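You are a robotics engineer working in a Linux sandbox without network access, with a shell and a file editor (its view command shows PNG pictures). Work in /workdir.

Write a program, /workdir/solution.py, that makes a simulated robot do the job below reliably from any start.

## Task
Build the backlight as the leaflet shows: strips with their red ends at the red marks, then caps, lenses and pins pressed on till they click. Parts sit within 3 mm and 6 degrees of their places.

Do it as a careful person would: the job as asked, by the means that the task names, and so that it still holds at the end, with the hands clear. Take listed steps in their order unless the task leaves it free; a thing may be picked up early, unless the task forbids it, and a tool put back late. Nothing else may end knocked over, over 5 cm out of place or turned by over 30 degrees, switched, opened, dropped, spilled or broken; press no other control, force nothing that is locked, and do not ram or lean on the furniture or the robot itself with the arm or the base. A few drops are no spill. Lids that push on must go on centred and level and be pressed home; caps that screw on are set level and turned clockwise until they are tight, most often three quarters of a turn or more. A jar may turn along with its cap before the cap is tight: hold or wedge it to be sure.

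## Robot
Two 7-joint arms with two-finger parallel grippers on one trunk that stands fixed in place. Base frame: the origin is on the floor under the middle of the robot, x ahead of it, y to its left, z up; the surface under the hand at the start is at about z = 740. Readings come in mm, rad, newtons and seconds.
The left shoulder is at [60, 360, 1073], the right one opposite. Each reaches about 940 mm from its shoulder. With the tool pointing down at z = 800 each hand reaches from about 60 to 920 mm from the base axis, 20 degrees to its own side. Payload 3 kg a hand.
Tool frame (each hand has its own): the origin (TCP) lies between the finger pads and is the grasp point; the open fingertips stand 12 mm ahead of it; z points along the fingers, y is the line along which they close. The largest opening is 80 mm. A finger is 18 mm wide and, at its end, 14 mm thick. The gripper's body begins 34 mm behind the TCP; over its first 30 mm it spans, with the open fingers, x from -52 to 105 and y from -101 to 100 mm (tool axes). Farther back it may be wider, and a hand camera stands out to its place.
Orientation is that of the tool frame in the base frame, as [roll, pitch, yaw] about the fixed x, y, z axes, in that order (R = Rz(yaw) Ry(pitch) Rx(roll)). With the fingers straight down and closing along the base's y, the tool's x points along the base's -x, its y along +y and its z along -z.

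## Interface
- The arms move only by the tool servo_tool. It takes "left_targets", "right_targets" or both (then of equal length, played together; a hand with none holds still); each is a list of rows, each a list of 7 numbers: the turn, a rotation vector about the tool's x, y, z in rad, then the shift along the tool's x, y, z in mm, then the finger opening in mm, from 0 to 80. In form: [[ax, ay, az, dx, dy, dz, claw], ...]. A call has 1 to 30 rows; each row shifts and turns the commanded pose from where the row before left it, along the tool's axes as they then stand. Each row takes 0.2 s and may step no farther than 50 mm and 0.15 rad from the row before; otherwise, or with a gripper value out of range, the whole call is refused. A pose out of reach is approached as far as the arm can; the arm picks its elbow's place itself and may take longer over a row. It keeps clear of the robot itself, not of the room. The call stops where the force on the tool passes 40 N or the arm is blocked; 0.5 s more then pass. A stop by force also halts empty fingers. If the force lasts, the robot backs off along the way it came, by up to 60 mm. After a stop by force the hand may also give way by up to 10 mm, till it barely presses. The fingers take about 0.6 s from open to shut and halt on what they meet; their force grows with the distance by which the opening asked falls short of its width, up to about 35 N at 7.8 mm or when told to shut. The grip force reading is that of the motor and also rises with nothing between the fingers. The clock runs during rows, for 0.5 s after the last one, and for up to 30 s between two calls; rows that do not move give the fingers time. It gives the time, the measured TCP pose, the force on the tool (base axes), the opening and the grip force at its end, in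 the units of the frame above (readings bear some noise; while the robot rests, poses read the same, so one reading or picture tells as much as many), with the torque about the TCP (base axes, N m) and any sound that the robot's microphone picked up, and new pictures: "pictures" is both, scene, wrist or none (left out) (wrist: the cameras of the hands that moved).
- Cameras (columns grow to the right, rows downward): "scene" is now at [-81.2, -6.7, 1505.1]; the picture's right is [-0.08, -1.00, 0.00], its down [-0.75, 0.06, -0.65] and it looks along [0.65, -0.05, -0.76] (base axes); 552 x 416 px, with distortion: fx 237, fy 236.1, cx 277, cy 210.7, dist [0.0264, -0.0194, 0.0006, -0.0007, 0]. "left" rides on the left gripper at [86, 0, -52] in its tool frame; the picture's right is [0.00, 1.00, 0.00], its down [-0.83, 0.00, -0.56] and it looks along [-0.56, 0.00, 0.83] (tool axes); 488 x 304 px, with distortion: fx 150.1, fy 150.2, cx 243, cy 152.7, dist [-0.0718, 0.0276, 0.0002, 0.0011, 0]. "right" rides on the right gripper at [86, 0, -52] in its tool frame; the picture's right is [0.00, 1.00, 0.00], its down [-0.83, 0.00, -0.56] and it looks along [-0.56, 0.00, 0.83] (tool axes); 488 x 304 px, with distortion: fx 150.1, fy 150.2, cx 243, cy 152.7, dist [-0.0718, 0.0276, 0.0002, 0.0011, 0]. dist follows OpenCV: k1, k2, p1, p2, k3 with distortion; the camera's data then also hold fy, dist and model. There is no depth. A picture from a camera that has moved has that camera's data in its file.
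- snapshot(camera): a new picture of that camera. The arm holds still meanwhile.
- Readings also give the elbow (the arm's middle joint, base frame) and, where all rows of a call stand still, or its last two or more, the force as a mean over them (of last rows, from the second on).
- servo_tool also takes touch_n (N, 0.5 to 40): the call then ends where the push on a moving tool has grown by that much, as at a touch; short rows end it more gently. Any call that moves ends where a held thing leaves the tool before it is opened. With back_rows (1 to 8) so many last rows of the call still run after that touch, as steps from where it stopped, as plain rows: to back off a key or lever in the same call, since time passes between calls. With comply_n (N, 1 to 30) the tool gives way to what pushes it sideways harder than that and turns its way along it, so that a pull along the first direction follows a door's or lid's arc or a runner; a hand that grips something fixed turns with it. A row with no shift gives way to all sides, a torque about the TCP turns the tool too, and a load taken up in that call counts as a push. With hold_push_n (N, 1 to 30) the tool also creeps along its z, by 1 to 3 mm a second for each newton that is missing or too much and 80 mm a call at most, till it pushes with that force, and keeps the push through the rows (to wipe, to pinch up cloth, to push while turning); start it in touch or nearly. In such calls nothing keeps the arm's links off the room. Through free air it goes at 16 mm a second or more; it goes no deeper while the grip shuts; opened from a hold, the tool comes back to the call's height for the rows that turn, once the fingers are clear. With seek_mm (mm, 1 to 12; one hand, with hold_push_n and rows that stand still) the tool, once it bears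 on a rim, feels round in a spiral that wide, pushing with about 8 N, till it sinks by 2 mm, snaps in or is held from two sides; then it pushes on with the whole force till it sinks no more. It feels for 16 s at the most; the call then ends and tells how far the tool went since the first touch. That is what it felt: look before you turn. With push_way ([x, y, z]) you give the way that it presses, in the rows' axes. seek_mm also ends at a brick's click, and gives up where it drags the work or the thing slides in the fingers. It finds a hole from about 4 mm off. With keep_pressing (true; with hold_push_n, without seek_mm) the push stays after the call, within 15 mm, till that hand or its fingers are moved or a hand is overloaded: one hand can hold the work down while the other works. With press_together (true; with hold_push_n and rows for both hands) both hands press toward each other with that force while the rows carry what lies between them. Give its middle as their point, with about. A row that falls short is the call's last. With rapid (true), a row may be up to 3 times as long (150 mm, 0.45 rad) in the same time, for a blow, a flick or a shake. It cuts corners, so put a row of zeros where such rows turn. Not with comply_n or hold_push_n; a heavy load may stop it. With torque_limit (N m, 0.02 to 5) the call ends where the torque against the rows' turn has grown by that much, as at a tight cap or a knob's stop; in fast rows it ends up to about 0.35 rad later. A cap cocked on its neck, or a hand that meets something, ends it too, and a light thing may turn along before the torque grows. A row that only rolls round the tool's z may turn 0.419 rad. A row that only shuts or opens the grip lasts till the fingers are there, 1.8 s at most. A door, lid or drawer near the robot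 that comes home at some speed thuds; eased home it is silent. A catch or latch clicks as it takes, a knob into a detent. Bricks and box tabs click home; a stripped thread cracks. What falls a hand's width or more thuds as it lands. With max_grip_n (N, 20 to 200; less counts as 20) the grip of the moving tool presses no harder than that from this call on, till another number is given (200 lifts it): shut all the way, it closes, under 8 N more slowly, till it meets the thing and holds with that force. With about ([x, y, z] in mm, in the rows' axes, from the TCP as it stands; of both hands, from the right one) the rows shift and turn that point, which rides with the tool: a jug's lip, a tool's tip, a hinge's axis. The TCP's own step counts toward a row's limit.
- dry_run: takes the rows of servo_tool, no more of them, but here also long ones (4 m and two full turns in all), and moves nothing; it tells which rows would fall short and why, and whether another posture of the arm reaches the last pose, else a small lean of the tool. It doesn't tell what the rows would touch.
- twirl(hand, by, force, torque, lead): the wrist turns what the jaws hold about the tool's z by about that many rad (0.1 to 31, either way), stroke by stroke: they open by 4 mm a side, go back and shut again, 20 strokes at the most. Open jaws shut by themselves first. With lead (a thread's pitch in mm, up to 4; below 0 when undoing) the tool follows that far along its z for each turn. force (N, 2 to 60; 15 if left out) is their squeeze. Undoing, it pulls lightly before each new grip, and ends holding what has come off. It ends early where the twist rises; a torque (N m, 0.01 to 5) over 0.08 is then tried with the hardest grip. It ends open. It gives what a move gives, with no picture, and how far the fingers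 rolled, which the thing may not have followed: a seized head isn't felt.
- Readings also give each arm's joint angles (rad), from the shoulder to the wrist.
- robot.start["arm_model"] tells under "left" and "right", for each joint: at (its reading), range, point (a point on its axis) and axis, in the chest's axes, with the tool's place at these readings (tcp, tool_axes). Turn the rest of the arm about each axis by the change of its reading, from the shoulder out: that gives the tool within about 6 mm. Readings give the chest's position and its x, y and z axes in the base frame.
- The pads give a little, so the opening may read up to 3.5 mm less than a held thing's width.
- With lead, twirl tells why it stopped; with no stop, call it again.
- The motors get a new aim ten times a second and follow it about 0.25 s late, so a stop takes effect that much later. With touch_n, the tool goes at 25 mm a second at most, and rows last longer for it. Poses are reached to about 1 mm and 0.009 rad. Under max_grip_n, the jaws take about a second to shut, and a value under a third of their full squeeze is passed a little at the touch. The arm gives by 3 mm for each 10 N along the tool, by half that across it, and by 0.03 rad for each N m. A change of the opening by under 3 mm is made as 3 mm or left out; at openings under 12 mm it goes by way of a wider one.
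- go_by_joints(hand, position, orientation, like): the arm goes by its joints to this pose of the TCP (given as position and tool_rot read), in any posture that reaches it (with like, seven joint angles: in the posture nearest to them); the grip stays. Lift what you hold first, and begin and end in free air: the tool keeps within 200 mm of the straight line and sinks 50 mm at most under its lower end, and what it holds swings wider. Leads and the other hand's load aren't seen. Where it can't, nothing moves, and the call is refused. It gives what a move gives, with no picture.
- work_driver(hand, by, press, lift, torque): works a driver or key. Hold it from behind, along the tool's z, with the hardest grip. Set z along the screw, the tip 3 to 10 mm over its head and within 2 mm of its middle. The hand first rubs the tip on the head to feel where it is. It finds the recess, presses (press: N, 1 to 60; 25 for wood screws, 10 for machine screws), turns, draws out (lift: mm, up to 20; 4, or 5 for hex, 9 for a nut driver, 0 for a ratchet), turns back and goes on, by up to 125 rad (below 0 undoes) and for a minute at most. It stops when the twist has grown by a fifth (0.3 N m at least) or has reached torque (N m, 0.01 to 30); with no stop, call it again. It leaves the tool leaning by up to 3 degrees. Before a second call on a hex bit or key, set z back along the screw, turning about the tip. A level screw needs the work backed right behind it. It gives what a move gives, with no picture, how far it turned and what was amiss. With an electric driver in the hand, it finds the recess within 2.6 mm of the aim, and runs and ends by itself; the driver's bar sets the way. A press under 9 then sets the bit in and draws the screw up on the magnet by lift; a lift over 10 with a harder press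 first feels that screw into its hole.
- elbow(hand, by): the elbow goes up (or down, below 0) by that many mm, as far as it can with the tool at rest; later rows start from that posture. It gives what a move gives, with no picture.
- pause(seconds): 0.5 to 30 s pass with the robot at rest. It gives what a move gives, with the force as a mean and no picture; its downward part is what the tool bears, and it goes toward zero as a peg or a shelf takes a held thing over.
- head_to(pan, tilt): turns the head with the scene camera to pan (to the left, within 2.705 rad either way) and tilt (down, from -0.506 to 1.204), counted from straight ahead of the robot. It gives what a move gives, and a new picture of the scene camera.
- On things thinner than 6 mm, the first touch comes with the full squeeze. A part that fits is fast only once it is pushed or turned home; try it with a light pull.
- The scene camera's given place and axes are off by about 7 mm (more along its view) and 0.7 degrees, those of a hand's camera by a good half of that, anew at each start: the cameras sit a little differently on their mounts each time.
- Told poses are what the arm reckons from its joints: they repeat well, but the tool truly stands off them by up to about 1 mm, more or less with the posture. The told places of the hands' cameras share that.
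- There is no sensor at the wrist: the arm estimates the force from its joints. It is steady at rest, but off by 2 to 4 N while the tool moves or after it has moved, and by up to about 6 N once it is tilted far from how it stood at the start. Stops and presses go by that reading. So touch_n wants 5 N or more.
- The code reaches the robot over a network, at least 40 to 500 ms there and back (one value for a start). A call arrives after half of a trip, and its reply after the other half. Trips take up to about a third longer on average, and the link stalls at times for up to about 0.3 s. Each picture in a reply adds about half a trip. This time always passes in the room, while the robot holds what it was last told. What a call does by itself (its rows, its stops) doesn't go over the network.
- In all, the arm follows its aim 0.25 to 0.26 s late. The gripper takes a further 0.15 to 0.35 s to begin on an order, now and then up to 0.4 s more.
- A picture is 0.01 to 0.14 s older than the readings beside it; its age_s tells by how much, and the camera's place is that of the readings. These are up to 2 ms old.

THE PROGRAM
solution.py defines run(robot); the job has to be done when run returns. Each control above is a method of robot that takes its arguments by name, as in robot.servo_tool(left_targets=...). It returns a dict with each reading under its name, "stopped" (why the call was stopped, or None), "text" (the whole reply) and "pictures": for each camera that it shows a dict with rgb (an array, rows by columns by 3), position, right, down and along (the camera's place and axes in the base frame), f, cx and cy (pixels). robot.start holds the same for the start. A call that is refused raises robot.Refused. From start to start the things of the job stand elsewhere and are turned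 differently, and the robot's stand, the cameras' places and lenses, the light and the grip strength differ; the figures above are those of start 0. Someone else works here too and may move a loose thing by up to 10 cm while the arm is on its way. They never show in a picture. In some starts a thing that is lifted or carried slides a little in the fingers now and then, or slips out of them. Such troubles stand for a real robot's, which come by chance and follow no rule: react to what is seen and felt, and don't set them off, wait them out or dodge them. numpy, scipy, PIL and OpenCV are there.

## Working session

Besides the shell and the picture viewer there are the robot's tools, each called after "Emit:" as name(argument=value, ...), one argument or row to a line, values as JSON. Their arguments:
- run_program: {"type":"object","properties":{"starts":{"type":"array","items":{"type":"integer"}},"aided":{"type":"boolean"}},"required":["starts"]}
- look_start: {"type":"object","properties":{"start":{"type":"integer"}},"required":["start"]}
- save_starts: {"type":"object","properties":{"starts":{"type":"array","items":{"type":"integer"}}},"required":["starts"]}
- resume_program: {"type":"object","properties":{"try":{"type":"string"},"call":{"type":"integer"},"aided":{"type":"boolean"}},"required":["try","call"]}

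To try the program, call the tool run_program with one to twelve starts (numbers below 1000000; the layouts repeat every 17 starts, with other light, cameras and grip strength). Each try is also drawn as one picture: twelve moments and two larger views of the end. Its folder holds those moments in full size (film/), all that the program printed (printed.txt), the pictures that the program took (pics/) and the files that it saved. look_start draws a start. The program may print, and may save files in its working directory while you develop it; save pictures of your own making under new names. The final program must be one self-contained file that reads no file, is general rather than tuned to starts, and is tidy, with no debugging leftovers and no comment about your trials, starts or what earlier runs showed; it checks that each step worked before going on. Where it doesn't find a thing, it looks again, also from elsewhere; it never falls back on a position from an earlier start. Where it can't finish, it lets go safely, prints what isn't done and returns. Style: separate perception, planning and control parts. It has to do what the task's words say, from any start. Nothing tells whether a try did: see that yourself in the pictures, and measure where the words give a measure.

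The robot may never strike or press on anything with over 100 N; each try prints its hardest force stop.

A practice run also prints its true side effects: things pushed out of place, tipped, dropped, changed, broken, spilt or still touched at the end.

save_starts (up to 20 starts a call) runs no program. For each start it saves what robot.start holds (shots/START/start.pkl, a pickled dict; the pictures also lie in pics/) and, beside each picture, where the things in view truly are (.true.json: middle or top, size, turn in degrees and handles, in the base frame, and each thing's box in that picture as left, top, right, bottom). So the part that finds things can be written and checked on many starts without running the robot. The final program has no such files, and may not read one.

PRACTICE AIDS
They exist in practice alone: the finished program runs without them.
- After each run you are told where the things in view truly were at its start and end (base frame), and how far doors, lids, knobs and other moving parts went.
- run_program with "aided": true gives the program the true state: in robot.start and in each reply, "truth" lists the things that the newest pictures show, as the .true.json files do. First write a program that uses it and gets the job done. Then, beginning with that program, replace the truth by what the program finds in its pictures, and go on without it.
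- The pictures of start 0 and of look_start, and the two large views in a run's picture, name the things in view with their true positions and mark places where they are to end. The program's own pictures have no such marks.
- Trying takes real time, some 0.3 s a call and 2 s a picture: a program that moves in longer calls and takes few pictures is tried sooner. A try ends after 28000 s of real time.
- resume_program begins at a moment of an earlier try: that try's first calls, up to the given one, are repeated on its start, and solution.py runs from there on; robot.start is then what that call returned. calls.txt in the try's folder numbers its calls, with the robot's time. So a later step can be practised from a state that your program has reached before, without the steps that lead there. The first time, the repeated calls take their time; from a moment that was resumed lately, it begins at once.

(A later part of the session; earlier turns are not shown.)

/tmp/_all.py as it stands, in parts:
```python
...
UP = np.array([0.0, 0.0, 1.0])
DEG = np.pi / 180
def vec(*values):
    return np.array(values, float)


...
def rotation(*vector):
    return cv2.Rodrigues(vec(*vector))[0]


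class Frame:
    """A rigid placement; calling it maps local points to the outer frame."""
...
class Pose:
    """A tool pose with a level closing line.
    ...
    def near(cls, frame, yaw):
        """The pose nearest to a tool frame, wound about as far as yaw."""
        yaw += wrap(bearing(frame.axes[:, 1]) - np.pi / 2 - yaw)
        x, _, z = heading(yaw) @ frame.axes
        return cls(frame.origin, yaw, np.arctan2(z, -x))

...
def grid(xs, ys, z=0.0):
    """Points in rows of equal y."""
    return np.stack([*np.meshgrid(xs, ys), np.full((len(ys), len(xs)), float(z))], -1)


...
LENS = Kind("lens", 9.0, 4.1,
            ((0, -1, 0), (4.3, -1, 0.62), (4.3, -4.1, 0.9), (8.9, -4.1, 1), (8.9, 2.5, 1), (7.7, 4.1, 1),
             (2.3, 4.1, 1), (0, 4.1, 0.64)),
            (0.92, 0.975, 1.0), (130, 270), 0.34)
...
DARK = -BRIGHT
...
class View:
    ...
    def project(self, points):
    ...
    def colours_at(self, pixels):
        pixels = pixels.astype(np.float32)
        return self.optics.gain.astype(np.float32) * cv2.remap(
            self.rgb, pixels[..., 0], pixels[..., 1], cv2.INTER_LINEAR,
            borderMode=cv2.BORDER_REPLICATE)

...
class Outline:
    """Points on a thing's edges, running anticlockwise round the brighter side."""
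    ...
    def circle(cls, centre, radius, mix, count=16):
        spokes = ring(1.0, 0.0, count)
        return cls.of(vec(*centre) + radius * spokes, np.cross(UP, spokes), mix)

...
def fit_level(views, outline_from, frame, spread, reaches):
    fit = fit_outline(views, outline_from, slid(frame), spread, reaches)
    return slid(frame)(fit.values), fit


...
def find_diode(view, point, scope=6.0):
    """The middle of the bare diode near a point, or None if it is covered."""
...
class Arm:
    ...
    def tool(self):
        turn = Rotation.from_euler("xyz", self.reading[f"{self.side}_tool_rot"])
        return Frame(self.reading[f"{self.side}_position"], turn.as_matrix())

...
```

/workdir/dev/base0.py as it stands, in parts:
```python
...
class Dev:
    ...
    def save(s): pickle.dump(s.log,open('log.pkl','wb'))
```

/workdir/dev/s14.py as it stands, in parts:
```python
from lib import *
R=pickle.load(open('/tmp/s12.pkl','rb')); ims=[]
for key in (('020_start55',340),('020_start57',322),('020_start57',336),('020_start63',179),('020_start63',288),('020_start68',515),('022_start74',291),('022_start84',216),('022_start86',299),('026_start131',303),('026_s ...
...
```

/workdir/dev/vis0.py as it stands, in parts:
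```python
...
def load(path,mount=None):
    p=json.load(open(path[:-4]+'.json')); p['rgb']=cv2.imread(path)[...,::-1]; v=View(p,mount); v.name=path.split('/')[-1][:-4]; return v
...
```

```bash
cd /workdir && cat src/b1_view.py && grep -n "def find_diode" -A48 src/b*.py
```

```text
# =============================================================================
# Perception: pictures and outline fitting
# =============================================================================

# Colour mixes in which the inside of an outline is brighter than its outside.
BRIGHT = vec(1, 1, 1) / 3
DARK = -BRIGHT
PALE = vec(1, 0, 0)
RED = vec(1, -0.5, -0.5)
BLUE = vec(-0.5, -0.5, 1)
YELLOW = vec(0.5, 0.5, -1)
NOT_GREEN = vec(2, -1.8, 0)
# Stands for an outline whose inside may differ from its outside in any way.
ANY = np.zeros(3)

TABLE_COLOUR = vec(70, 105, 97)


def colour_test(reds, blues, greens=(0, 999)):
    """A test for colours whose red and blue, as shares of green, and whose green lie in those ranges."""
    def test(rgb):
        red, green, blue = np.moveaxis(rgb + 2, -1, 0)
        return ((reds[0] * green < red) & (red < reds[1] * green) & (blues[0] * green < blue)
                & (blue < blues[1] * green) & (greens[0] < green) & (green < greens[1]))
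    return test


is_table = colour_test((0.5, 0.79), (0.8, 1.06), (35, 170))
is_neutral = colour_test((0.82, 1.12), (0.8, 1.15), (62, 999))
is_pale = colour_test((0.82, 1.12), (0.78, 1.15), (125, 999))
is_beige = colour_test((0.95, 1.15), (0.72, 0.94), (50, 999))
is_black = colour_test((0.8, 1.3), (0.9, 1.4), (0, 66))
is_wood = colour_test((1.08, 1.7), (0.35, 0.86))
is_blue = colour_test((0, 1.0), (1.35, 99), (20, 999))
is_red = colour_test((1.9, 99), (0.6, 2.0), (15, 999))


@dataclass
class Optics:
    """What has been learnt about one camera: its mount error and colour cast."""
    mount: Frame = field(default_factory=Frame)
    gain: np.ndarray = field(default_factory=lambda: np.ones(3))
    calibrated: bool = False

    @property
    def doubt(self):
        """How far off the gripper may seem to be."""
        return 1.0 if self.calibrated else 5.0


class View:
    """One picture of a hand camera, with the tool's pose and the points of its load at that moment."""

    def __init__(self, picture, optics, tool, opening, load=()):
        self.rgb = np.asarray(picture["rgb"], np.float32)
        self.optics, self.tool = optics, tool
        self.gripper_boxes = [*finger_boxes(opening), PALM_BOX]
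        self.load_boxes = [(load.min(0), load.max(0))] if len(load) else []
        left, _, right = np.linalg.svd(
            np.array([picture["right"], picture["down"], picture["along"]], float).T)
        self.told = Frame(picture["position"], left @ right)
        self.focal = vec(picture["f"], picture.get("fy", picture["f"]))
        self.centre = vec(picture["cx"], picture["cy"])
        self.distortion = np.asarray(picture.get("dist", np.zeros(5)), float)
        self.backdrop = None

    @property
    def camera(self):
        return self.told @ self.optics.mount

    @property
    def of_load(self):
        """The same view for looking at the load instead of past it."""
        view = copy.copy(self)
        view.load_boxes = []
        return view

    def project(self, points):
        local = self.camera.inverse()(points)
        depth = np.maximum(local[..., 2], 1.0)
        x, y = local[..., 0] / depth, local[..., 1] / depth
        k1, k2, p1, p2, k3 = self.distortion
        r2 = x * x + y * y
        bulge = 1 + r2 * (k1 + r2 * (k2 + r2 * k3))
        bent = np.stack([x * bulge + 2 * p1 * x * y + p2 * (r2 + 2 * x * x),
                         y * bulge + p1 * (r2 + 2 * y * y) + 2 * p2 * x * y], -1)
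        return np.clip(bent * self.focal + self.centre, -1e4, 1e4)

    def sees(self, points, border=3):
        """Which points lie in the picture and are not behind the gripper or its load."""
        pixels = self.project(points)
        size = vec(*self.rgb.shape[1::-1])
        seen = ((pixels > border) & (pixels < size - 1 - border)).all(-1)
        to_tool = self.tool.inverse()
        eye = to_tool(self.camera.origin)
        step = 1 / (to_tool(np.asarray(points, float)[seen]) - eye + 1e-9)
        free = np.ones(len(step), bool)
        for low, high in self.gripper_boxes + self.load_boxes:
            a = (low - self.optics.doubt - eye) * step
            b = (high + self.optics.doubt - eye) * step
            enter, leave = np.minimum(a, b).max(-1), np.maximum(a, b).min(-1)
            free &= (enter > leave) | (enter > 1) | (leave < 0)
        seen[seen] = free
        return seen

    def shows(self, part):
        return self.sees(part.centre + ring(12, 0, 6)).all() and unit(self.camera.origin - part.centre)[2] > 0.5

    def overlooks(self, part, ground):
        """Whether the line of sight to a part is steep enough and passes over all that stands before it."""
        ray = unit(self.camera.origin - part.centre)
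        return ray[2] > 0.3 and ground.clears(part.centre + np.arange(8, 60, 2)[:, None] * ray, 0, 1.5)

    @property
    def rays(self):
        """The direction of every pixel."""
        height, width, _ = self.rgb.shape
        flat = (grid(range(width), range(height))[..., :2] - self.centre) / self.focal
        flat = cv2.undistortPoints(flat.reshape(-1, 1, 2), np.eye(3), self.distortion).reshape(height, width, 2)
        return unit(np.dstack([flat, np.ones((height, width))]) @ self.camera.axes.T)

    def at_height(self, rays, height):
        eye = self.camera.origin
        return eye + rays * (height - eye[2]) / np.minimum(rays[..., 2:], -0.01)

    def blobs(self, test, rays, allowed=True):
        """The mean ray and the number of pixels of each region that passes a colour test."""
        mask = test(self.rgb * self.optics.gain) & allowed & (rays[..., 2] < -0.45)
        count, labels = cv2.connectedComponents(mask.astype(np.uint8))
        sums = np.stack([np.bincount(labels[mask], rays[mask][:, k], count) for k in range(3)], -1)
        return list(zip(unit(sums), np.bincount(labels[mask], minlength=count)))[1:]

    def colours_at(self, pixels):
        pixels = pixels.astype(np.float32)
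        return self.optics.gain.astype(np.float32) * cv2.remap(
            self.rgb, pixels[..., 0], pixels[..., 1], cv2.INTER_LINEAR,
            borderMode=cv2.BORDER_REPLICATE)

    def colours(self, points):
        """The colours of those points that can be seen."""
        points = np.asarray(points, float).reshape(-1, 3)
        points = points[self.sees(points)]
        return self.colours_at(self.project(points)[None])[0] if len(points) else np.zeros((0, 3))

    def find_edges(self, points, outline, axes, reach):
        """Searches across an outline for the steepest fall in its colour mix.

        Returns which points are visible, at which an edge was found, the
        outward normals in the picture and the edge's offsets along them.
        """
        pixels = self.project(points)
        along = unit(self.project(points + 0.1 * outline.tangents @ axes.T) - pixels)
        normals = np.stack([-along[:, 1], along[:, 0]], -1)
        steps = np.arange(-reach - 2, reach + 2.01, 0.25)
        colours = self.colours_at(pixels[:, None] + steps[:, None] * normals[:, None])
        falls = -4 * gaussian_filter1d(colours, 2.2, axis=1, order=1)
        fall = np.where(outline.mixes.any(1)[:, None], np.einsum("nsc,nc->ns", falls, outline.mixes),
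                        np.hypot(falls @ BRIGHT * 0.7, falls @ YELLOW * 1.5))
        inner = fall[:, 8:-8]
        peaks = (inner >= fall[:, 7:-9]) & (inner >= fall[:, 9:-7])
        favour = 1 - 0.4 * (steps[8:-8] / reach) ** 2
        best = np.where(peaks, inner * favour, -1).argmax(1)
        index = np.arange(len(points))
        before, peak, after = (fall[index, best + k] for k in (7, 8, 9))
        offsets = steps[best + 8] + 0.125 * (before - after) / np.minimum(before - 2 * peak + after, -1e-6)
        visible = self.sees(points)
        return visible, visible & peaks[index, best] & (peak > 4.0), normals, offsets


@dataclass
class Outline:
    """Points on a thing's edges, running anticlockwise round the brighter side."""
    points: np.ndarray
    tangents: np.ndarray
    mixes: np.ndarray

    @classmethod
    def of(cls, points, tangents, mix):
        return cls(points, unit(tangents), np.tile(mix, (len(points), 1)))

    @classmethod
    def join(cls, outlines):
        return cls(*(np.concatenate(column) for column in zip(*(vars(o).values() for o in outlines))))

    @classmethod
    def line(cls, start, end, mix, spacing=3.0, trim=0.0):
        start, end = vec(*start), vec(*end)
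        length = np.linalg.norm(end - start)
        shares = np.linspace(trim, length - trim, max(2, round((length - 2 * trim) / spacing) + 1)) / length
        return cls.of(start + shares[:, None] * (end - start), np.tile(end - start, (len(shares), 1)), mix)

    @classmethod
    def rectangle(cls, xs, ys, z, mix, spacing=3.0, trim=2.0):
        corners = [(xs[0], ys[0], z), (xs[1], ys[0], z), (xs[1], ys[1], z), (xs[0], ys[1], z)]
        return cls.join([cls.line(a, b, mix, spacing, trim)
                         for a, b in zip(corners, corners[1:] + corners[:1])])

    @classmethod
    def circle(cls, centre, radius, mix, count=16):
        spokes = ring(1.0, 0.0, count)
        return cls.of(vec(*centre) + radius * spokes, np.cross(UP, spokes), mix)

    @classmethod
    def silhouette(cls, pieces, eye, mix, spacing=1.5):
        """The outer contour of a union of convex point sets, as seen from eye."""
        ahead = unit(np.concatenate(pieces).mean(0) - eye)
        right = unit(np.cross(ahead, vec(0.36, 0.48, 0.8) if abs(ahead[2]) < 0.4 else vec(1, 0, 0)))
        basis = np.stack([right, np.cross(right, ahead)], -1)

        def flat(points):
            return (100 * (points - eye) @ basis / ((points - eye) @ ahead)[:, None]).astype(np.float32)

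        hulls = [piece[cv2.convexHull(flat(piece), returnPoints=False)[:, 0]] for piece in pieces]
        outlines = []
        for hull in hulls:
            loop = np.vstack([hull, hull[:1]])
            run = np.concatenate([[0], np.linalg.norm(np.diff(flat(loop), axis=0), axis=1).cumsum()])
            at = np.arange(0.01, run[-1], spacing)
            side = np.searchsorted(run, at) - 1
            sides = loop[side + 1] - loop[side]
            points = loop[side] + sides * ((at - run[side]) / (run[side + 1] - run[side]))[:, None]
            keep = np.ones(len(points), bool)
            for other in hulls:
                if other is not hull:
                    polygon = flat(other)
                    keep &= [cv2.pointPolygonTest(polygon, p.tolist(), True) < -0.7 for p in flat(points)]
            outlines.append(cls.of(points[keep], sides[keep], mix))
        return cls.join(outlines)

    def where(self, keep):
        return Outline(*(column[keep] for column in vars(self).values()))


@dataclass
class Fit:
    values: np.ndarray
    support: float
    count: int


def fit_outline(views, outline_from, place, spread, reaches, start=None):
    """Moves a model until its outline lies on the edges in all the views.

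    outline_from(eye) gives the outline for an eye in the model's frame, and
    place(values, view) the model's frame.  spread is how far each value is
    expected to lie from zero, reaches the search widths in pixels.  The
    result's support is the share of the visible outline that lies on an edge.
    """
    spread = np.asarray(spread, float)
    values = np.zeros(len(spread)) if start is None else np.array(start, float)
    hits = shown = 0
    for reach in reaches:
        slopes, misses, mixes, shown = [], [], [], 0
        for view in views:
            frame = place(values, view)
            outline = outline_from(frame.inverse()(view.camera.origin))
            if not len(outline.points):
                continue
            visible, found, normals, offsets = view.find_edges(frame(outline.points), outline, frame.axes, reach)
            points = outline.points[found]
            base = view.project(frame(points))
            moved = [view.project(place(values + 0.01 * step, view)(points)) for step in np.diag(spread)]
            slopes.append(100 * np.einsum("knc,nc->nk", np.array(moved) - base, normals[found]))
            misses.append(offsets[found])
            mixes.append(outline.mixes[found])
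            shown += visible.sum()
        if sum(map(len, misses)) < 6:
            return Fit(values, 0.0, 0)
        misses = np.concatenate(misses)
        # Blur makes bright things look a little larger; allow for it in each colour mix.
        groups = np.unique(np.concatenate(mixes), axis=0, return_inverse=True)[1].ravel()
        slopes = np.hstack([np.concatenate(slopes), 0.25 * np.eye(groups.max() + 1)[groups]])
        pull = np.zeros(slopes.shape[1])
        pull[:len(spread)] = values / spread
        step = np.zeros(slopes.shape[1])
        for scale in np.geomspace(reach, max(0.35, reach / 6), 5):
            weights = 1 / (1 + ((misses - slopes @ step) / scale) ** 2) / 0.5 ** 2
            weighted = slopes.T * weights
            step = np.linalg.solve(weighted @ slopes + np.eye(len(step)), weighted @ misses - pull)
        values = values + step[:len(spread)] * spread
        hits = int((abs(misses - slopes @ step) < 0.7).sum())
    return Fit(values, hits / max(shown, 1), hits)
src/b2_chassis.py:229:def find_diode(view, point, scope=6.0):
src/b2_chassis.py-230-    """The middle of the bare diode near a point, or None if it is covered."""
src/b2_chassis.py-231-    steps = np.arange(-scope, scope + 0.1, 0.25)
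src/b2_chassis.py-232-    points = point + grid(steps, steps)
src/b2_chassis.py-233-    colours = view.colours_at(view.project(points))
src/b2_chassis.py-234-    yellow = colours @ YELLOW
src/b2_chassis.py-235-    if (yellow / (colours @ BRIGHT + 20)).max() < 0.2:
src/b2_chassis.py-236-        return None
src/b2_chassis.py-237-    weights = (yellow - (np.median(yellow) + yellow.max()) / 2).clip(0)
src/b2_chassis.py-238-    return np.tensordot(weights, points, 2) / weights.sum()
src/b2_chassis.py-239-
src/b2_chassis.py-240-
src/b2_chassis.py-241-def triangulate(sights, height, doubt):
src/b2_chassis.py-242-    """The point nearest to some lines of sight, each from an eye to a point, given that it lies about that high."""
src/b2_chassis.py-243-    normal, moment = np.outer(UP, UP) / doubt ** 2, UP * height / doubt ** 2
src/b2_chassis.py-244-    for eye, point in sights:
src/b2_chassis.py-245-        across = (np.eye(3) - np.outer(unit(point - eye), unit(point - eye))) * 250 ** 2 / np.sum((point - eye) ** 2)
src/b2_chassis.py-246-        normal, moment = normal + across, moment + across @ eye
src/b2_chassis.py-247-    return np.linalg.solve(normal, moment)
src/b2_chassis.py-248-
src/b2_chassis.py-249-
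src/b2_chassis.py-250-def trace_strip(views, guess, rolls):
src/b2_chassis.py-251-    """Like fit_strip, for a strip that may lie aslant: its diodes give its line, about which the rolls are tried."""
src/b2_chassis.py-252-    diodes = {}
src/b2_chassis.py-253-    for x in DIODES:
src/b2_chassis.py-254-        point = guess((x, 0, DIODE_HEIGHT))
src/b2_chassis.py-255-        sights = [(view.camera.origin, find_diode(view, point, 10)) for view in views if view.sees(point[None])[0]]
src/b2_chassis.py-256-        sights = [(eye, spot) for eye, spot in sights if spot is not None]
src/b2_chassis.py-257-        if sights:
src/b2_chassis.py-258-            diodes[x] = triangulate(sights, point[2], 10.0)
src/b2_chassis.py-259-    if len(diodes) < 2:
src/b2_chassis.py-260-        return 0.0, None
src/b2_chassis.py-261-    along, middle = np.polyfit(list(diodes), list(diodes.values()), 1)
src/b2_chassis.py-262-    line = Frame.level(middle, bearing(along)) @ Frame(axes=rotation(0, -np.arcsin(unit(along)[2]), 0))
src/b2_chassis.py-263-    guesses = [line @ Frame(axes=rotation(roll, 0, 0)) @ Frame(-DIODE_HEIGHT * UP) for roll in rolls]
src/b2_chassis.py-264-    return max((fit_strip(views, guess, (3, 3, 3, 0.12, 0.03, 0.02)) for guess in guesses), key=lambda pair: pair[0])
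src/b2_chassis.py-265-
src/b2_chassis.py-266-
src/b2_chassis.py-267-def find_strips(views, table):
src/b2_chassis.py-268-    """Finds strips by a red plug with three yellow diodes in line."""
src/b2_chassis.py-269-    yaws = np.arange(0, 360, 0.5) * DEG
src/b2_chassis.py-270-    diodes = np.array([(x, 0, DIODE_HEIGHT) for x in DIODES])
src/b2_chassis.py-271-    probes = diodes[:, None] + np.outer((0, -9, 9), (1, 0, 0)) - PLUG
src/b2_chassis.py-272-    fan = np.stack([probes @ rotation(0, 0, yaw).T for yaw in yaws])
src/b2_chassis.py-273-    plugs = [(view, ray) for view in views for ray, pixels in view.blobs(is_red, view.rays) if pixels > 5]
src/b2_chassis.py-274-    found = []
src/b2_chassis.py-275-    for view, ray in sorted(plugs, key=lambda plug: plug[1][2]):
src/b2_chassis.py-276-        guesses = np.array([view.at_height(ray, table + height + PLUG_HEIGHT) for height in range(2, 30, 3)])
src/b2_chassis.py-277-        if any(apart(guess, strip(PLUG)) < 8 for guess in guesses for _, strip in found):
```

```bash
cd /workdir && cat src/d_arm.py && cat dev/lib.py && cat dev/mk.sh && cat dev/xj.py
```

```text
# =============================================================================
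# Control
# =============================================================================

class Setback(Exception):
    """A step did not work; the job takes stock and tries again."""


# A picture that can't be made sense of counts as a setback, too.
TROUBLES = (Setback, ValueError, LookupError, cv2.error)


@dataclass(frozen=True)
class Fitting:
    """How a load is felt into its place, in tries that lie stride apart.

    It has found the way in once force has sunk it to entry above the place,
    or by give below a touch close to that.  push then presses it home.
    """
    entry: float
    force: float
    stride: float
    give: float = np.inf
    push: float = 0.0


ON_STUDS = Fitting(2.0, 9, 0.9)
IN_HOLDER = Fitting(3.3, 5, 1.4)
ON_SEAT = {CAP: Fitting(3.0, 13, 1.2, push=27), LENS: Fitting(2.2, 13, 1.2, push=27),
           PIN: Fitting(4.8, 14, 1.2, give=0.45, push=21)}


@dataclass
class Load:
    """What a hand holds: a strip (part None) or a part, with its frame in the tool's."""
    part: Part
    hold: Frame
    transfer: Transfer

    @property
    def points(self):
        return self.hold(np.vstack(self.part.kind.pieces if self.part else STRIP_PIECES))


class Arm:
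    """One arm: turns routes of poses into rows and keeps its latest readings."""

    LONGEST_ROW = 47.0
    WIDEST_TURN = 0.14
    SETTLING_ROWS = 3
    PRESS_STEP, GIVE_SIDEWAYS, OUTWARD_CREEP = 2.0, 0.08, 0.08
    SEARCH = ((0, 0), (1, 0), (-1, 0), (0, 1), (0, -1), (2, 0), (-2, 0), (1, 1), (-1, -1), (1, -1), (-1, 1))

    def __init__(self, robot, side):
        self.robot, self.side = robot, side
        self.optics, self.reach = Optics(), Reach(robot.start, side)
        self.reading = robot.start
        self.claw = min(self.opening, 80.0)
        self.load = None
        self.clicked = False
        self._start_afresh()

    @property
    def tool(self):
        turn = Rotation.from_euler("xyz", self.reading[f"{self.side}_tool_rot"])
        return Frame(self.reading[f"{self.side}_position"], turn.as_matrix())

    @property
    def opening(self):
        return float(self.reading[f"{self.side}_opening"])

    @property
    def force(self):
        return vec(*self.reading[f"{self.side}_contact_force"])

    @property
    def stands(self):
        """Where the tool is, as against where it was sent."""
        return Pose.near(self.tool, self.pose.yaw)

    @property
    def load_points(self):
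        return self.load.points if self.load else np.zeros((0, 3))

    def _start_afresh(self):
        """After a stop, the next rows start from where the tool stands."""
        self.aim = self.tool
        roll = self.reach.mirror * self.reading[f"{self.side}_joint angles"][6]
        self.pose = Pose.near(self.aim, self.reach.outward(self.aim.origin) + roll)

    def _order(self, control, **arguments):
        try:
            self.reading = control(**arguments)
        except self.robot.Refused as refusal:
            self._start_afresh()
            raise Setback(f"an order to the {self.side} arm was refused: {refusal}") from refusal

    def move(self, *route, claw=None, pace=LONGEST_ROW, rest=0, pictures=None, **options):
        """Follows the route and then rests for some rows; returns why it stopped, or None."""
        self.claw = self.claw if claw is None else float(np.clip(claw, 0, 80))
        steps, here = [], self.pose
        for goal in route:
            if not np.allclose([*goal.position, goal.yaw, goal.lean], [*here.position, here.yaw, here.lean],
                               rtol=0, atol=1e-4):
                steps += here.steps_to(goal, pace, self.WIDEST_TURN)
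                here = goal
        steps += [None] * max(rest, not steps)
        for first in range(0, len(steps), 30):
            rows = []
            for pose in steps[first:first + 30]:
                row = Frame() if pose is None else self.aim.inverse() @ pose.frame
                rows.append([*Rotation.from_matrix(row.axes).as_rotvec().tolist(), *row.origin.tolist(), self.claw])
                if pose is not None:
                    self.aim, self.pose = pose.frame, pose
            if pictures and first + 30 >= len(steps):
                options["pictures"] = pictures
            self._order(self.robot.servo_tool, **{f"{self.side}_targets": rows}, **options)
            stopped = self.reading["stopped"] or ("out of reach" if "out of reach" in self.reading["text"] else None)
            heard = str(self.reading.get("heard"))
            self.clicked = (self.clicked or "snap" in heard or "click" in heard) and "pop" not in heard
            if stopped:
                self._start_afresh()
            if self.load and self.opening < 3:
                self.load = None
                raise Setback(f"the {self.side} hand lost its load")
            if stopped:
                return stopped
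        return None

    def travel(self, route, **options):
        """Follows a route through free air and makes sure that the tool has arrived."""
        for _ in range(3):
            if len(route) > 1 and self.reach.swivel(self.tool, self.reading[f"{self.side}_elbow"]) > 25 * DEG:
                self._order(self.robot.elbow, hand=self.side, by=300)
            stopped = self.move(*route, rest=self.SETTLING_ROWS, **options)
            if stopped and stopped != "out of reach":
                raise Setback(f"the {self.side} arm stopped on its way: {stopped}")
            miss = route[-1].frame.inverse() @ self.tool
            if np.linalg.norm(miss.origin) < 2.5 and Rotation.from_matrix(miss.axes).magnitude() < 0.025:
                return
            if np.linalg.norm(miss.origin) > 25:
                break
            self.move(rest=self.SETTLING_ROWS)
            self._start_afresh()
            route = route[-1:]
        raise Setback(f"the {self.side} arm did not arrive")

    def look(self, route, **options):
        """Follows a route and returns the hand camera's view from its end."""
        self.travel(route, pictures="wrist", **options)
        pictures = self.reading["pictures"]
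        if self.side not in pictures:
            pictures = self.robot.snapshot(camera=self.side)["pictures"]
        return View(pictures[self.side], self.optics, self.tool, self.opening, self.load_points)

    def rise(self, height):
        """Goes straight up, out of any touch."""
        self.move(self.pose.raised(height), pace=20, rest=self.SETTLING_ROWS)
        self._start_afresh()

    def lower(self, goal, beyond=0.0, pace=4.0):
        """Goes down to the goal, or that far beyond it, unless it touches first.

        The way is corrected by what the tool now stands off its aim, and ends
        in a straight descent.  Returns how far above the goal the tool ends.
        """
        stands = self.stands
        aim = Pose(goal.position + self.pose.position - stands.position,
                   goal.yaw + self.pose.yaw - stands.yaw, goal.lean + self.pose.lean - stands.lean)
        above = aim.raised(0.7 * max(0.0, self.pose.position[2] - aim.position[2]))
        stopped = self.move(above, aim.raised(-beyond), pace=pace, rest=1, touch_n=6)
        # The force reading drifts while the tool moves, so an early stop is tried once more.
        if stopped and self.height_over(goal) > 3:
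            self.move(self.pose.raised(-self.height_over(goal) - beyond), pace=0.75 * pace, rest=1, touch_n=6)
        return self.height_over(goal)

    def height_over(self, pose):
        return self.tool.origin[2] - pose.position[2]

    def take(self, part, transfer):
        """From above the pick, goes down and shuts the fingers on a part or a strip."""
        if self.lower(transfer.pick, transfer.spare) > 2:
            raise Setback("the fingers met something on their way down")
        hold = Frame(self.tool.inverse()(transfer.pick.position) * (1, 0, 1)) @ transfer.hold
        self.move(claw=0, rest=2)
        widest = transfer.width if part else 2 * STRIP_HALF[1]
        if not (transfer.width - 4.5 if transfer.seating else 3) < self.opening < widest + 1:
            self.release(transfer.opening)
            raise Setback("the fingers did not find what was seen")
        self.load = Load(part, hold, transfer)

    def release(self, opening):
        self.load = None
        self.move(claw=opening, rest=1)
        self.rise(30)

    def press(self, force, floor):
        """From a touch, presses straight down until it clicks, the push has that force or the tool is at floor.

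        The arm tends outward as it presses, so it is held back and gives way to what it feels from the side.
        """
        inward = -self.OUTWARD_CREEP * heading(self.reach.outward(self.pose.position))
        for _ in range(14):
            if self.clicked or self.force[2] >= force or self.height_over(floor) < 0:
                return
            aside = self.GIVE_SIDEWAYS * self.force * (1, 1, 0)
            if self.move(self.pose.moved(self.PRESS_STEP * (inward - UP) + aside)):
                return

    def ease_off(self):
        """Takes back the push."""
        self.move(self.stands, pace=8, rest=1)

    def drag(self, start, shift):
        """From above start, sets a fingertip on a part and draws it along."""
        self.lower(start, beyond=4)
        self.move(self.pose.moved(shift), pace=4, rest=1, hold_push_n=6, push_way=(-UP @ self.aim.axes).tolist())
        self.rise(30)

    def feel_in(self, put, fitting):
        """Sets the load down at put and round about it; returns the pose at which it went in, or None."""
        self.clicked = False
        for x, y in self.SEARCH:
            goal = put.moved(fitting.stride * rotation(0, 0, put.yaw) @ vec(x, y, 0))
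            touch = min(self.lower(goal, beyond=1), fitting.entry + 2)
            sunk = goal.raised(max(fitting.entry, touch - fitting.give))
            self.press(fitting.force, sunk)
            if self.clicked or self.height_over(sunk) < 0:
                return goal
            self.ease_off()
            self.rise(6)
        return None
import glob,pickle,json,sys,time
_src=''.join(open(f).read() for f in sorted(glob.glob('/workdir/src/*.py')))
open('/tmp/_all.py','w').write(_src)
sys.path.insert(0,'/tmp')
from _all import *
import _all; sys.modules['solmod']=_all
np.set_printoptions(precision=2, suppress=True, linewidth=170)
def mkview(r,h,optics): return View(r['pictures'][h],optics,Frame(r[h+'_position'],Rotation.from_euler('xyz',r[h+'_tool_rot']).as_matrix()),r[h+'_opening'])
def truth(s):
    things={}
    for c in ('scene','left','right'):
        for t in json.load(open(f'/workdir/shots/{s}/pics/000_{c}.true.json'))['things']: things[(t['name'],tuple(t['centre']))]=t
    return list(things.values())
def draw(view,items,k=3,crop=None):
    im=cv2.resize(view.rgb.clip(0,255).astype(np.uint8),None,fx=k,fy=k,interpolation=cv2.INTER_CUBIC)
    for j,(frame,of) in enumerate(items):
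        o=of(frame.inverse()(view.camera.origin)); P=frame(o.points)
        if not len(P): continue
        vis,found,n,off=view.find_edges(P,o,frame.axes,2); px=view.project(P)
        for p,a,b,d in zip(px,vis,found,off):
            if a: cv2.circle(im,tuple(((p+.5)*k*16).astype(int).tolist()),16,(0,255,0) if b and abs(d)<.7 else (255,0,255),-1,cv2.LINE_AA,4)
    if crop is not None:
        c=view.project(crop[0]); r=crop[1]
        im=cv2.getRectSubPix(im,(int(2*r*k),int(2*r*k)),tuple(((c+.5)*k).tolist()))
    return im
def sheet(ims,cols,path='/workdir/v/a.png'):
    H=max(i.shape[0] for i in ims);W=max(i.shape[1] for i in ims)
    ims=[cv2.copyMakeBorder(i,0,H-i.shape[0],0,W-i.shape[1],0) for i in ims]
    while len(ims)%cols: ims.append(ims[0]*0)
    cv2.imwrite(path,np.vstack([np.hstack(ims[i:i+cols]) for i in range(0,len(ims),cols)])[...,::-1])
def loadlog(run):
    L=pickle.load(open(glob.glob(f'/workdir/runs/{run}*/log.pkl')[0],'rb'))
    for n,k,q in L:
        for p in q['pictures'].values():
            if isinstance(p['rgb'],bytes): p['rgb']=cv2.imdecode(np.frombuffer(p['rgb'],np.uint8),1)
    return L

def views(L,optics):
    out={}; last=None
    for i,(n,k,q) in enumerate(L):
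        if 'clock' in q: last=q
        for h in ('left','right'):
            if h in q['pictures']: out[i,h]=mkview({**last,'pictures':q['pictures']},h,optics[h])
    return out
from scipy.optimize import least_squares
def dims(V,model,par,sig={},reaches=(3,2,1.5,1.5)):
    """model(p,view)->[(frame,outline)] with a point count that is stable under small changes"""
    names=list(par); x=np.array([par[n] for n in names],float); x0=x.copy(); S=np.array([sig.get(n,3.) for n in names])
    for reach in reaches:
        J=[];M=[];G=[]
        for v in V:
            items=model(dict(zip(names,x)),v); alts=[model(dict(zip(names,x+1e-4*e)),v) for e in np.eye(len(x))]
            for j,(f,o) in enumerate(items):
                if not len(o.points) or any(len(a[j][1].points)!=len(o.points) for a in alts): continue
                P=f(o.points); vis,found,n,off=v.find_edges(P,o,f.axes,reach); b=v.project(P)
                J.append(np.array([((v.project(a[j][0](a[j][1].points))-b)*n).sum(1)*1e4 for a in alts]).T[found]); M.append(off[found])
        J=np.vstack(J);M=np.concatenate(M); d=np.zeros(len(x))
        for sc in (1.5,.8,.4,.4):
            w=1/(1+((M-J@d)/sc)**2)/.25; H=(J.T*w)@J+np.diag(1/S**2); d=np.linalg.solve(H,(J.T*w)@M-(x-x0)/S**2)
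        x=x+d
    sd=np.sqrt(np.diag(np.linalg.inv(H)))
    print(' '.join(f'{n}={a:.2f}±{b:.2f}' for n,a,b in zip(names,x,sd)),'n',len(M),'med',np.median(abs(M-J@d)).round(2))
    return dict(zip(names,x))

def recal(run):
    """optics, scene after the calibration of a run of the whole job"""
    import os
    c=f'/tmp/cal_{run}.pkl'
    L=loadlog(run)
    if os.path.exists(c): return (L,*pickle.load(open(c,'rb')))
    import re
    D=open(f'/workdir/runs/{run}/detail.txt').read()
    m=re.findall(r'\[(\d+)\|[\d.]+\] SURVEY table ([\d.]+)',D); n,table=int(m[1][0]),float(m[1][1])
    O={h:Optics() for h in ('left','right')}; V=views(L[:n+1],O); V={k:v for k,v in V.items() if k[0]>0}
    by={h:[v for (i,s),v in V.items() if s==h] for h in O}
    for h in O: balance_colours(by[h][:4],740)
    sc=Scene(); sc.furniture=find_furniture(by['left'][:4]+by['right'][:4],740); sc.table=table
    for h in O: calibrate(by[h],Frame.level((*sc.chassis.origin[:2],table),sc.chassis.yaw))
    sc.survey(by['left']+by['right'])
    pickle.dump((O,sc),open(c,'wb')); return L,O,sc

def state(run,n):
    """the job as it stood at the last ADVANCE up to call n"""
    import io
    S=pickle.load(open(f'/workdir/runs/{run}/states.pkl','rb')); k=max(x for x in S if x<=n)
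    class U(pickle.Unpickler):
        def persistent_load(s,i): return None if i=='robot' else {'cap':CAP,'lens':LENS,'pin':PIN}[i]
    return U(io.BytesIO(S[k])).load()
def rawlog(run): return pickle.load(open(f'/workdir/runs/{run}/log.pkl','rb'))
def viewat(L,i,job):
    q=dict(L[i][2]); last=next(x[2] for x in L[i::-1] if 'clock' in x[2])
    h=next(h for h in ('left','right') if h in q['pictures']); p=dict(q['pictures'][h]); p['rgb']=cv2.imdecode(np.frombuffer(p['rgb'],np.uint8),1) if isinstance(p['rgb'],bytes) else p['rgb']
    return mkview({**last,'pictures':{h:p}},h,job.arms[h].optics)
def crop(view,point,r,k,marks=()):
    im=cv2.resize((view.rgb*view.optics.gain).clip(0,255).astype(np.uint8),None,fx=k,fy=k,interpolation=cv2.INTER_CUBIC)
    for P in marks:
        for p in view.project(np.reshape(P,(-1,3))): cv2.circle(im,tuple(((p+.5)*k*16).astype(int).tolist()),14,(255,0,255),-1,cv2.LINE_AA,4)
    return cv2.getRectSubPix(im,(int(2*r*k),int(2*r*k)),tuple(((view.project(point)+.5)*k).tolist()))

def path(L,i,side):
    q=L[i-1][2]; f=Frame(q[side+'_position'],Rotation.from_euler('xyz',q[side+'_tool_rot']).as_matrix())
    for r in L[i][1][side+'_targets']:
        f=f@Frame(r[3:6],Rotation.from_rotvec(r[:3]).as_matrix()); p=Pose.near(f,0); print(p.position,round(p.yaw/DEG),round(p.lean/DEG),r[6])
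#!/bin/bash
# mk.sh [experiment files...] : builds solution.py with the harness
cd /workdir; cat src/*.py dev/harness.py "$@" > solution.py; python3 -m py_compile solution.py && echo built
_DETAIL=[]; _STATES={}; CAP_CLOCK=2400
_LAY={0:(563,-34),1:(501,-53),2:(694,-14),3:(607,89),4:(641,-55),5:(614,-8),6:(570,-6),7:(532,-157),8:(620,20),9:(608,-80),10:(654,39),11:(636,-151),12:(583,1),13:(619,-9),14:(694,-2),15:(612,7),16:(713,-3)}
class _Stop(BaseException): pass
def _f(p): return f'({p.position[0]:.0f},{p.position[1]:.0f},{p.position[2]:.1f} y{p.yaw/DEG:.0f} l{p.lean/DEG:.0f})'
def _p(p): return 'gone' if p is None else f'{p.kind.name}{p.centre.round(1)} t{p.tilt/DEG:.0f} y{wrap(p.yaw)/DEG:.0f} q{p.quality:.2f}'
def _wrap(cls,name,after=None,before=None):
    f=getattr(cls,name)
    def g(self,*a,**k):
        if before: before(self,*a,**k)
        r=f(self,*a,**k)
        if after: after(self,r,*a,**k)
        return r
    setattr(cls,name,g)
def _layout(rec):
    c=[t for t in rec.start.get('truth') or [] if 'chassis' in t['name']]
    return min(_LAY,key=lambda s:apart(_LAY[s],c[0]['centre'])) if c else None
class _P(_pickle.Pickler):
    def persistent_id(s,o): return 'robot' if isinstance(o,Recorder) else o.name if isinstance(o,Kind) else None
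def _dump(job):
    import io
    b=io.BytesIO(); keep=[a.reading for a in job.arms.values()]
    for a in job.arms.values(): a.reading={k:v for k,v in a.reading.items() if k not in('pictures','truth')}
    _P(b).dump(job)
    for a,r in zip(job.arms.values(),keep): a.reading=r
    return b.getvalue()
def _load(data,rec):
    import io
    class U(_pickle.Unpickler):
        def persistent_load(s,i): return rec if i=='robot' else {'cap':CAP,'lens':LENS,'pin':PIN}[i]
    return U(io.BytesIO(data)).load()
def instrument(rec,job):
    import builtins
    def log(*a):
        _DETAIL.append(f'[{rec.n}|{rec.last.get("clock")}] '+' '.join(map(str,a)))
    rec.say=log
    globals()['TROUBLES']=(Setback,)
    def loud(*a): builtins.print(f'[{rec.n}|{rec.last.get("clock"):.0f}]',*[str(x).replace('Trying again: ','')[:110] if 'Traceback' not in str(x) else x for x in a]); log('!!',*a)
    globals()['print']=loud
    def near(p):
        T=[t for t in rec.truth or [] if t['name'].split()[-1] in ('cap','lens','pin')]
        if not T or p is None: return ''
        t=min(T,key=lambda t:np.linalg.norm(t['centre']-p.centre)); return f"T {t['name'].split()[-1]} d{(t['centre']-p.centre).round(1)} t{t['tilt']} y{t['yaw']}"
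    def surveyed(s,r,views):
        log('SURVEY',round(s.table,1),{n[:3]:(*f.origin[:2].round().astype(int).tolist(),round(f.yaw/DEG)) for n,f in s.furniture.items()},'strips',len(s.strips),{k.name:len(s.loose(k)) for k in (CAP,LENS,PIN)},*[_p(p) for p in s.parts if s.over_chassis(p.centre) or p.quality<0.7])
    def check(s,*a,**k):
        if rec.last.get('clock',0)>rec.cap: raise _Stop()
    rec.cap=rec.last.get('clock',0)+CAP_CLOCK
    _wrap(Job,'advance',before=lambda s,k: (_STATES.__setitem__(rec.n,_dump(s)),log('ADVANCE',k and k.name),check(s)))
    _wrap(Job,'take_stock',before=check)
    _wrap(Scene,'survey',surveyed)
    _wrap(Scene,'track_chassis',lambda s,r,*v: log('  chassis',r and (r.origin.round(1),round(r.yaw/DEG,2))))
    _wrap(Scene,'shows_filled',lambda s,r,v,seat: r or log('  filled?',seat,r))
    _wrap(Job,'inspect',lambda s,r,arm,part: log('INSPECT',arm.side,_p(r[0]),near(r[0] or part)))
    _wrap(Job,'examine',lambda s,r,views,part: log('  examine',len(views),_p(r),'q',rec.q,near(r)))
    _wrap(Scene,'identify',lambda s,r,*a: setattr(rec,'q',[round(float(x.part.quality),2) for x in r]))
    sih=strip_in_hand
    def sih2(view,hold):
        r=sih(view,hold); log('  in hand',r and ((hold.inverse()@r).origin.round(1),(Rotation.from_matrix((hold.inverse()@r).axes).as_rotvec()/DEG).round(1))); return r
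    globals()['strip_in_hand']=sih2
    def lowered(s,r,goal,beyond=0,**k):
        log('  lower',s.side,_f(goal),'over',round(r,1),'xy',(s.tool.origin-goal.position)[:2].round(1),'yaw',round((Pose.near(s.tool,goal.yaw).yaw-goal.yaw)/DEG,2),'F',s.force,'touch' if s.reading['stopped'] else '','CLICK'*s.clicked); s.goal=goal
    _wrap(Arm,'lower',lowered)
    _wrap(Arm,'take',lambda s,r,part,tr: log('  grip',s.opening,(s.load.hold if part else s.load.hold.inverse()).origin.round(1),'seating' if tr.seating else f'put lean {tr.put_lean/DEG:.0f}'))
    st=lambda s: f'F{s.force} over {s.height_over(s.goal):.1f} xy {(s.tool.origin-s.goal.position)[:2].round(1)}'
    mv=Arm.move
    def move(s,*a,**k):
        r=mv(s,*a,**k)
        if getattr(s,'trace',None) is not None: s.trace.append(f"{s.force[2]:.0f}/{np.hypot(*s.force[:2]):.0f}@{s.height_over(s.goal):.1f}"+'!'*s.clicked+'#'*bool(r))
        return r
    Arm.move=move
    def pressed(s,r,f,floor):
        if s.trace: log('  PRESS',f,*s.trace,'xy',(s.tool.origin-s.goal.position)[:2].round(1),'op',s.opening)
        s.trace=None
    _wrap(Arm,'press',pressed,lambda s,*a: setattr(s,'trace',[]))
    _wrap(Arm,'drag',lambda s,r,a,b: log('  DRAG',_f(a),b.round(),s.claw))
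    _wrap(Job,'lift_out',lambda s,r,arm,ch: log('  LIFTED OUT',bool(ch)))
    _wrap(Job,'press_home',lambda s,r,p: r and log('PRESSED HOME'))
    _wrap(Job,'press_from_above',before=lambda s,*a: log('  FROM ABOVE'))
    _wrap(Job,'seat_part',lambda s,r,arm: log('SEATED',sum(x.filled for x in s.scene.seats)))
    _wrap(Job,'set_down',lambda s,r,arm: log('SET DOWN'))
    _wrap(Job,'lay_strip',lambda s,r,arm: log('LAID'))
def _resumed(rec):
    """the state saved at the moment that a resumed try begins with"""
    import glob
    if rec.start.get('clock',0)<1: return None
    run,call=open('/workdir/dev/resume.txt').read().split()
    job=_load(_pickle.load(open(glob.glob(f'/workdir/runs/{run}/states.pkl')[0],'rb'))[int(call)],rec); rec.n=int(call)
    for a in job.arms.values(): a.reading=rec.start
    vars(job.scene).setdefault('half_turned',None)
    return job
def scenario(rec,job): job.build()
def experiment(rec):
    rec.verbose=False
    job=_resumed(rec) or Job(rec); instrument(rec,job)
    try:
        try: scenario(rec,job)
        finally: job.wind_up()
    except _Stop: print('clock cap')
    except Exception: _DETAIL.append(_tb.format_exc()); print('Traceback',_tb.format_exc()[-260:])
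    open('detail.txt','w').write('\n'.join(_DETAIL)+'\n'); _pickle.dump(_STATES,open('states.pkl','wb'))
```

```bash
cd /workdir/dev && ls -la /tmp/s12.pkl && cat > s15.py <<'EOF'
from lib import *
R=pickle.load(open('/tmp/s12.pkl','rb'))
rows=[]
for r in R:
    if r['err'] is None: continue
    v=r['view']; v.rgb=v.rgb.astype(np.float32); top=v.tool(r['grip'])+LENS.half_height*UP
    ax=rotation(0,0,Pose.near(v.tool,0).yaw).T
    d0=r['diode']; d1=find_diode(v,vec(*d0[:2],r['table']+16))
    if d1 is None: continue
    e0=ax@r['err']; e1=ax@(r['err']+(d0-d1)*(1,1,0)*1)   # err = true - (centre - diode)
    e1=ax@(r['err']+(d1-d0)*(1,1,0))
    steps=np.arange(-7,7.1,.25); pts=top+grid(steps,steps)
    light=v.colours_at(v.project(pts)).mean(-1)
    score=(cv2.GaussianBlur(light,(0,0),5)/cv2.GaussianBlur(light,(0,0),11))[16:-16,16:-16]
    c=np.unravel_index(score.argmin(),score.shape); s=pts[16:-16,16:-16][c]; con=1-score[c]
    edge=min(c)==0 or max(c)==24
    v.gripper_boxes=[]
    rim=Outline.circle((0,0,0),2.3,DARK,16)
    f,fit=fit_level([v],lambda _e:rim,Frame(s),(1,1,.01,.001),(2,2))
    rows.append((*e0[:2],*e1[:2],*(ax@(s-top))[:2],*(ax@(f.origin-top))[:2],con,edge,fit.support,Pose.near(v.tool,0).lean/DEG))
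A=np.array(rows); np.save('/tmp/s15.npy',A)
def rep(n,E): 
    h=np.hypot(*E.T); print(f'{n:28s} mean',E.mean(0),'rms',np.sqrt((E**2).mean(0)),'>1.2',(h>1.2).sum(),'>1.5',(h>1.5).sum(),'>2',(h>2).sum(),'of',len(h))
rep('now',A[:,0:2]); rep('table height',A[:,2:4])
for name,o in (('blur',4),('fit',6)):
  for con in (.04,.06,.08,.1):
    for lean in (12,30):
      ok=(A[:,8]>con)&(A[:,9]==0)&(abs(A[:,11])<lean)
      if name=='fit': ok&=A[:,10]>.6
      for g in ((.6,.9),):
        rep(f'{name} {con} {lean} {g} {ok.sum()}',A[:,2:4]-ok[:,None]*A[:,o:o+2]*g)
print(np.histogram(A[:,11],[-30,-15,-5,5,15,30,90]))
EOF
python3 s15.py
```

```text
-rw-r--r-- 1 agent agent 192197453 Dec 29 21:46 /tmp/s12.pkl
now                          mean [0.   0.15] rms [0.86 0.76] >1.2 120 >1.5 61 >2 19 of 358
table height                 mean [0.38 0.15] rms [0.93 0.76] >1.2 124 >1.5 62 >2 24 of 358
blur 0.04 12 (0.6, 0.9) 321  mean [-0.02 -0.01] rms [0.72 0.6 ] >1.2 60 >1.5 28 >2 9 of 358
blur 0.04 30 (0.6, 0.9) 334  mean [-0.05 -0.01] rms [0.71 0.56] >1.2 54 >1.5 25 >2 6 of 358
blur 0.06 12 (0.6, 0.9) 305  mean [ 0.01 -0.01] rms [0.74 0.59] >1.2 63 >1.5 29 >2 10 of 358
blur 0.06 30 (0.6, 0.9) 317  mean [-0.02 -0.02] rms [0.73 0.57] >1.2 58 >1.5 26 >2 7 of 358
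blur 0.08 12 (0.6, 0.9) 299  mean [ 0.02 -0.01] rms [0.75 0.59] >1.2 64 >1.5 31 >2 11 of 358
blur 0.08 30 (0.6, 0.9) 305  mean [ 0.   -0.01] rms [0.75 0.58] >1.2 63 >1.5 31 >2 10 of 358
blur 0.1 12 (0.6, 0.9) 291   mean [ 0.04 -0.  ] rms [0.77 0.59] >1.2 67 >1.5 33 >2 12 of 358
blur 0.1 30 (0.6, 0.9) 297   mean [ 0.02 -0.  ] rms [0.77 0.58] >1.2 66 >1.5 33 >2 11 of 358
fit 0.04 12 (0.6, 0.9) 319   mean [-0.02 -0.01] rms [0.71 0.56] >1.2 51 >1.5 25 >2 7 of 358
fit 0.04 30 (0.6, 0.9) 326   mean [-0.04 -0.01] rms [0.71 0.54] >1.2 50 >1.5 23 >2 6 of 358
fit 0.06 12 (0.6, 0.9) 304   mean [ 0.   -0.02] rms [0.73 0.56] >1.2 54 >1.5 27 >2 8 of 358
fit 0.06 30 (0.6, 0.9) 311   mean [-0.01 -0.02] rms [0.73 0.55] >1.2 53 >1.5 25 >2 7 of 358
fit 0.08 12 (0.6, 0.9) 298   mean [ 0.01 -0.02] rms [0.74 0.57] >1.2 57 >1.5 29 >2 9 of 358
fit 0.08 30 (0.6, 0.9) 303   mean [-0.   -0.02] rms [0.74 0.56] >1.2 57 >1.5 28 >2 9 of 358
fit 0.1 12 (0.6, 0.9) 291    mean [ 0.03 -0.01] rms [0.76 0.57] >1.2 59 >1.5 31 >2 10 of 358
fit 0.1 30 (0.6, 0.9) 296    mean [ 0.01 -0.01] rms [0.76 0.56] >1.2 59 >1.5 30 >2 10 of 358
(array([  0,   1, 317,  19,  21,   0]), array([-30, -15,  -5,   5,  15,  30,  90]))
```

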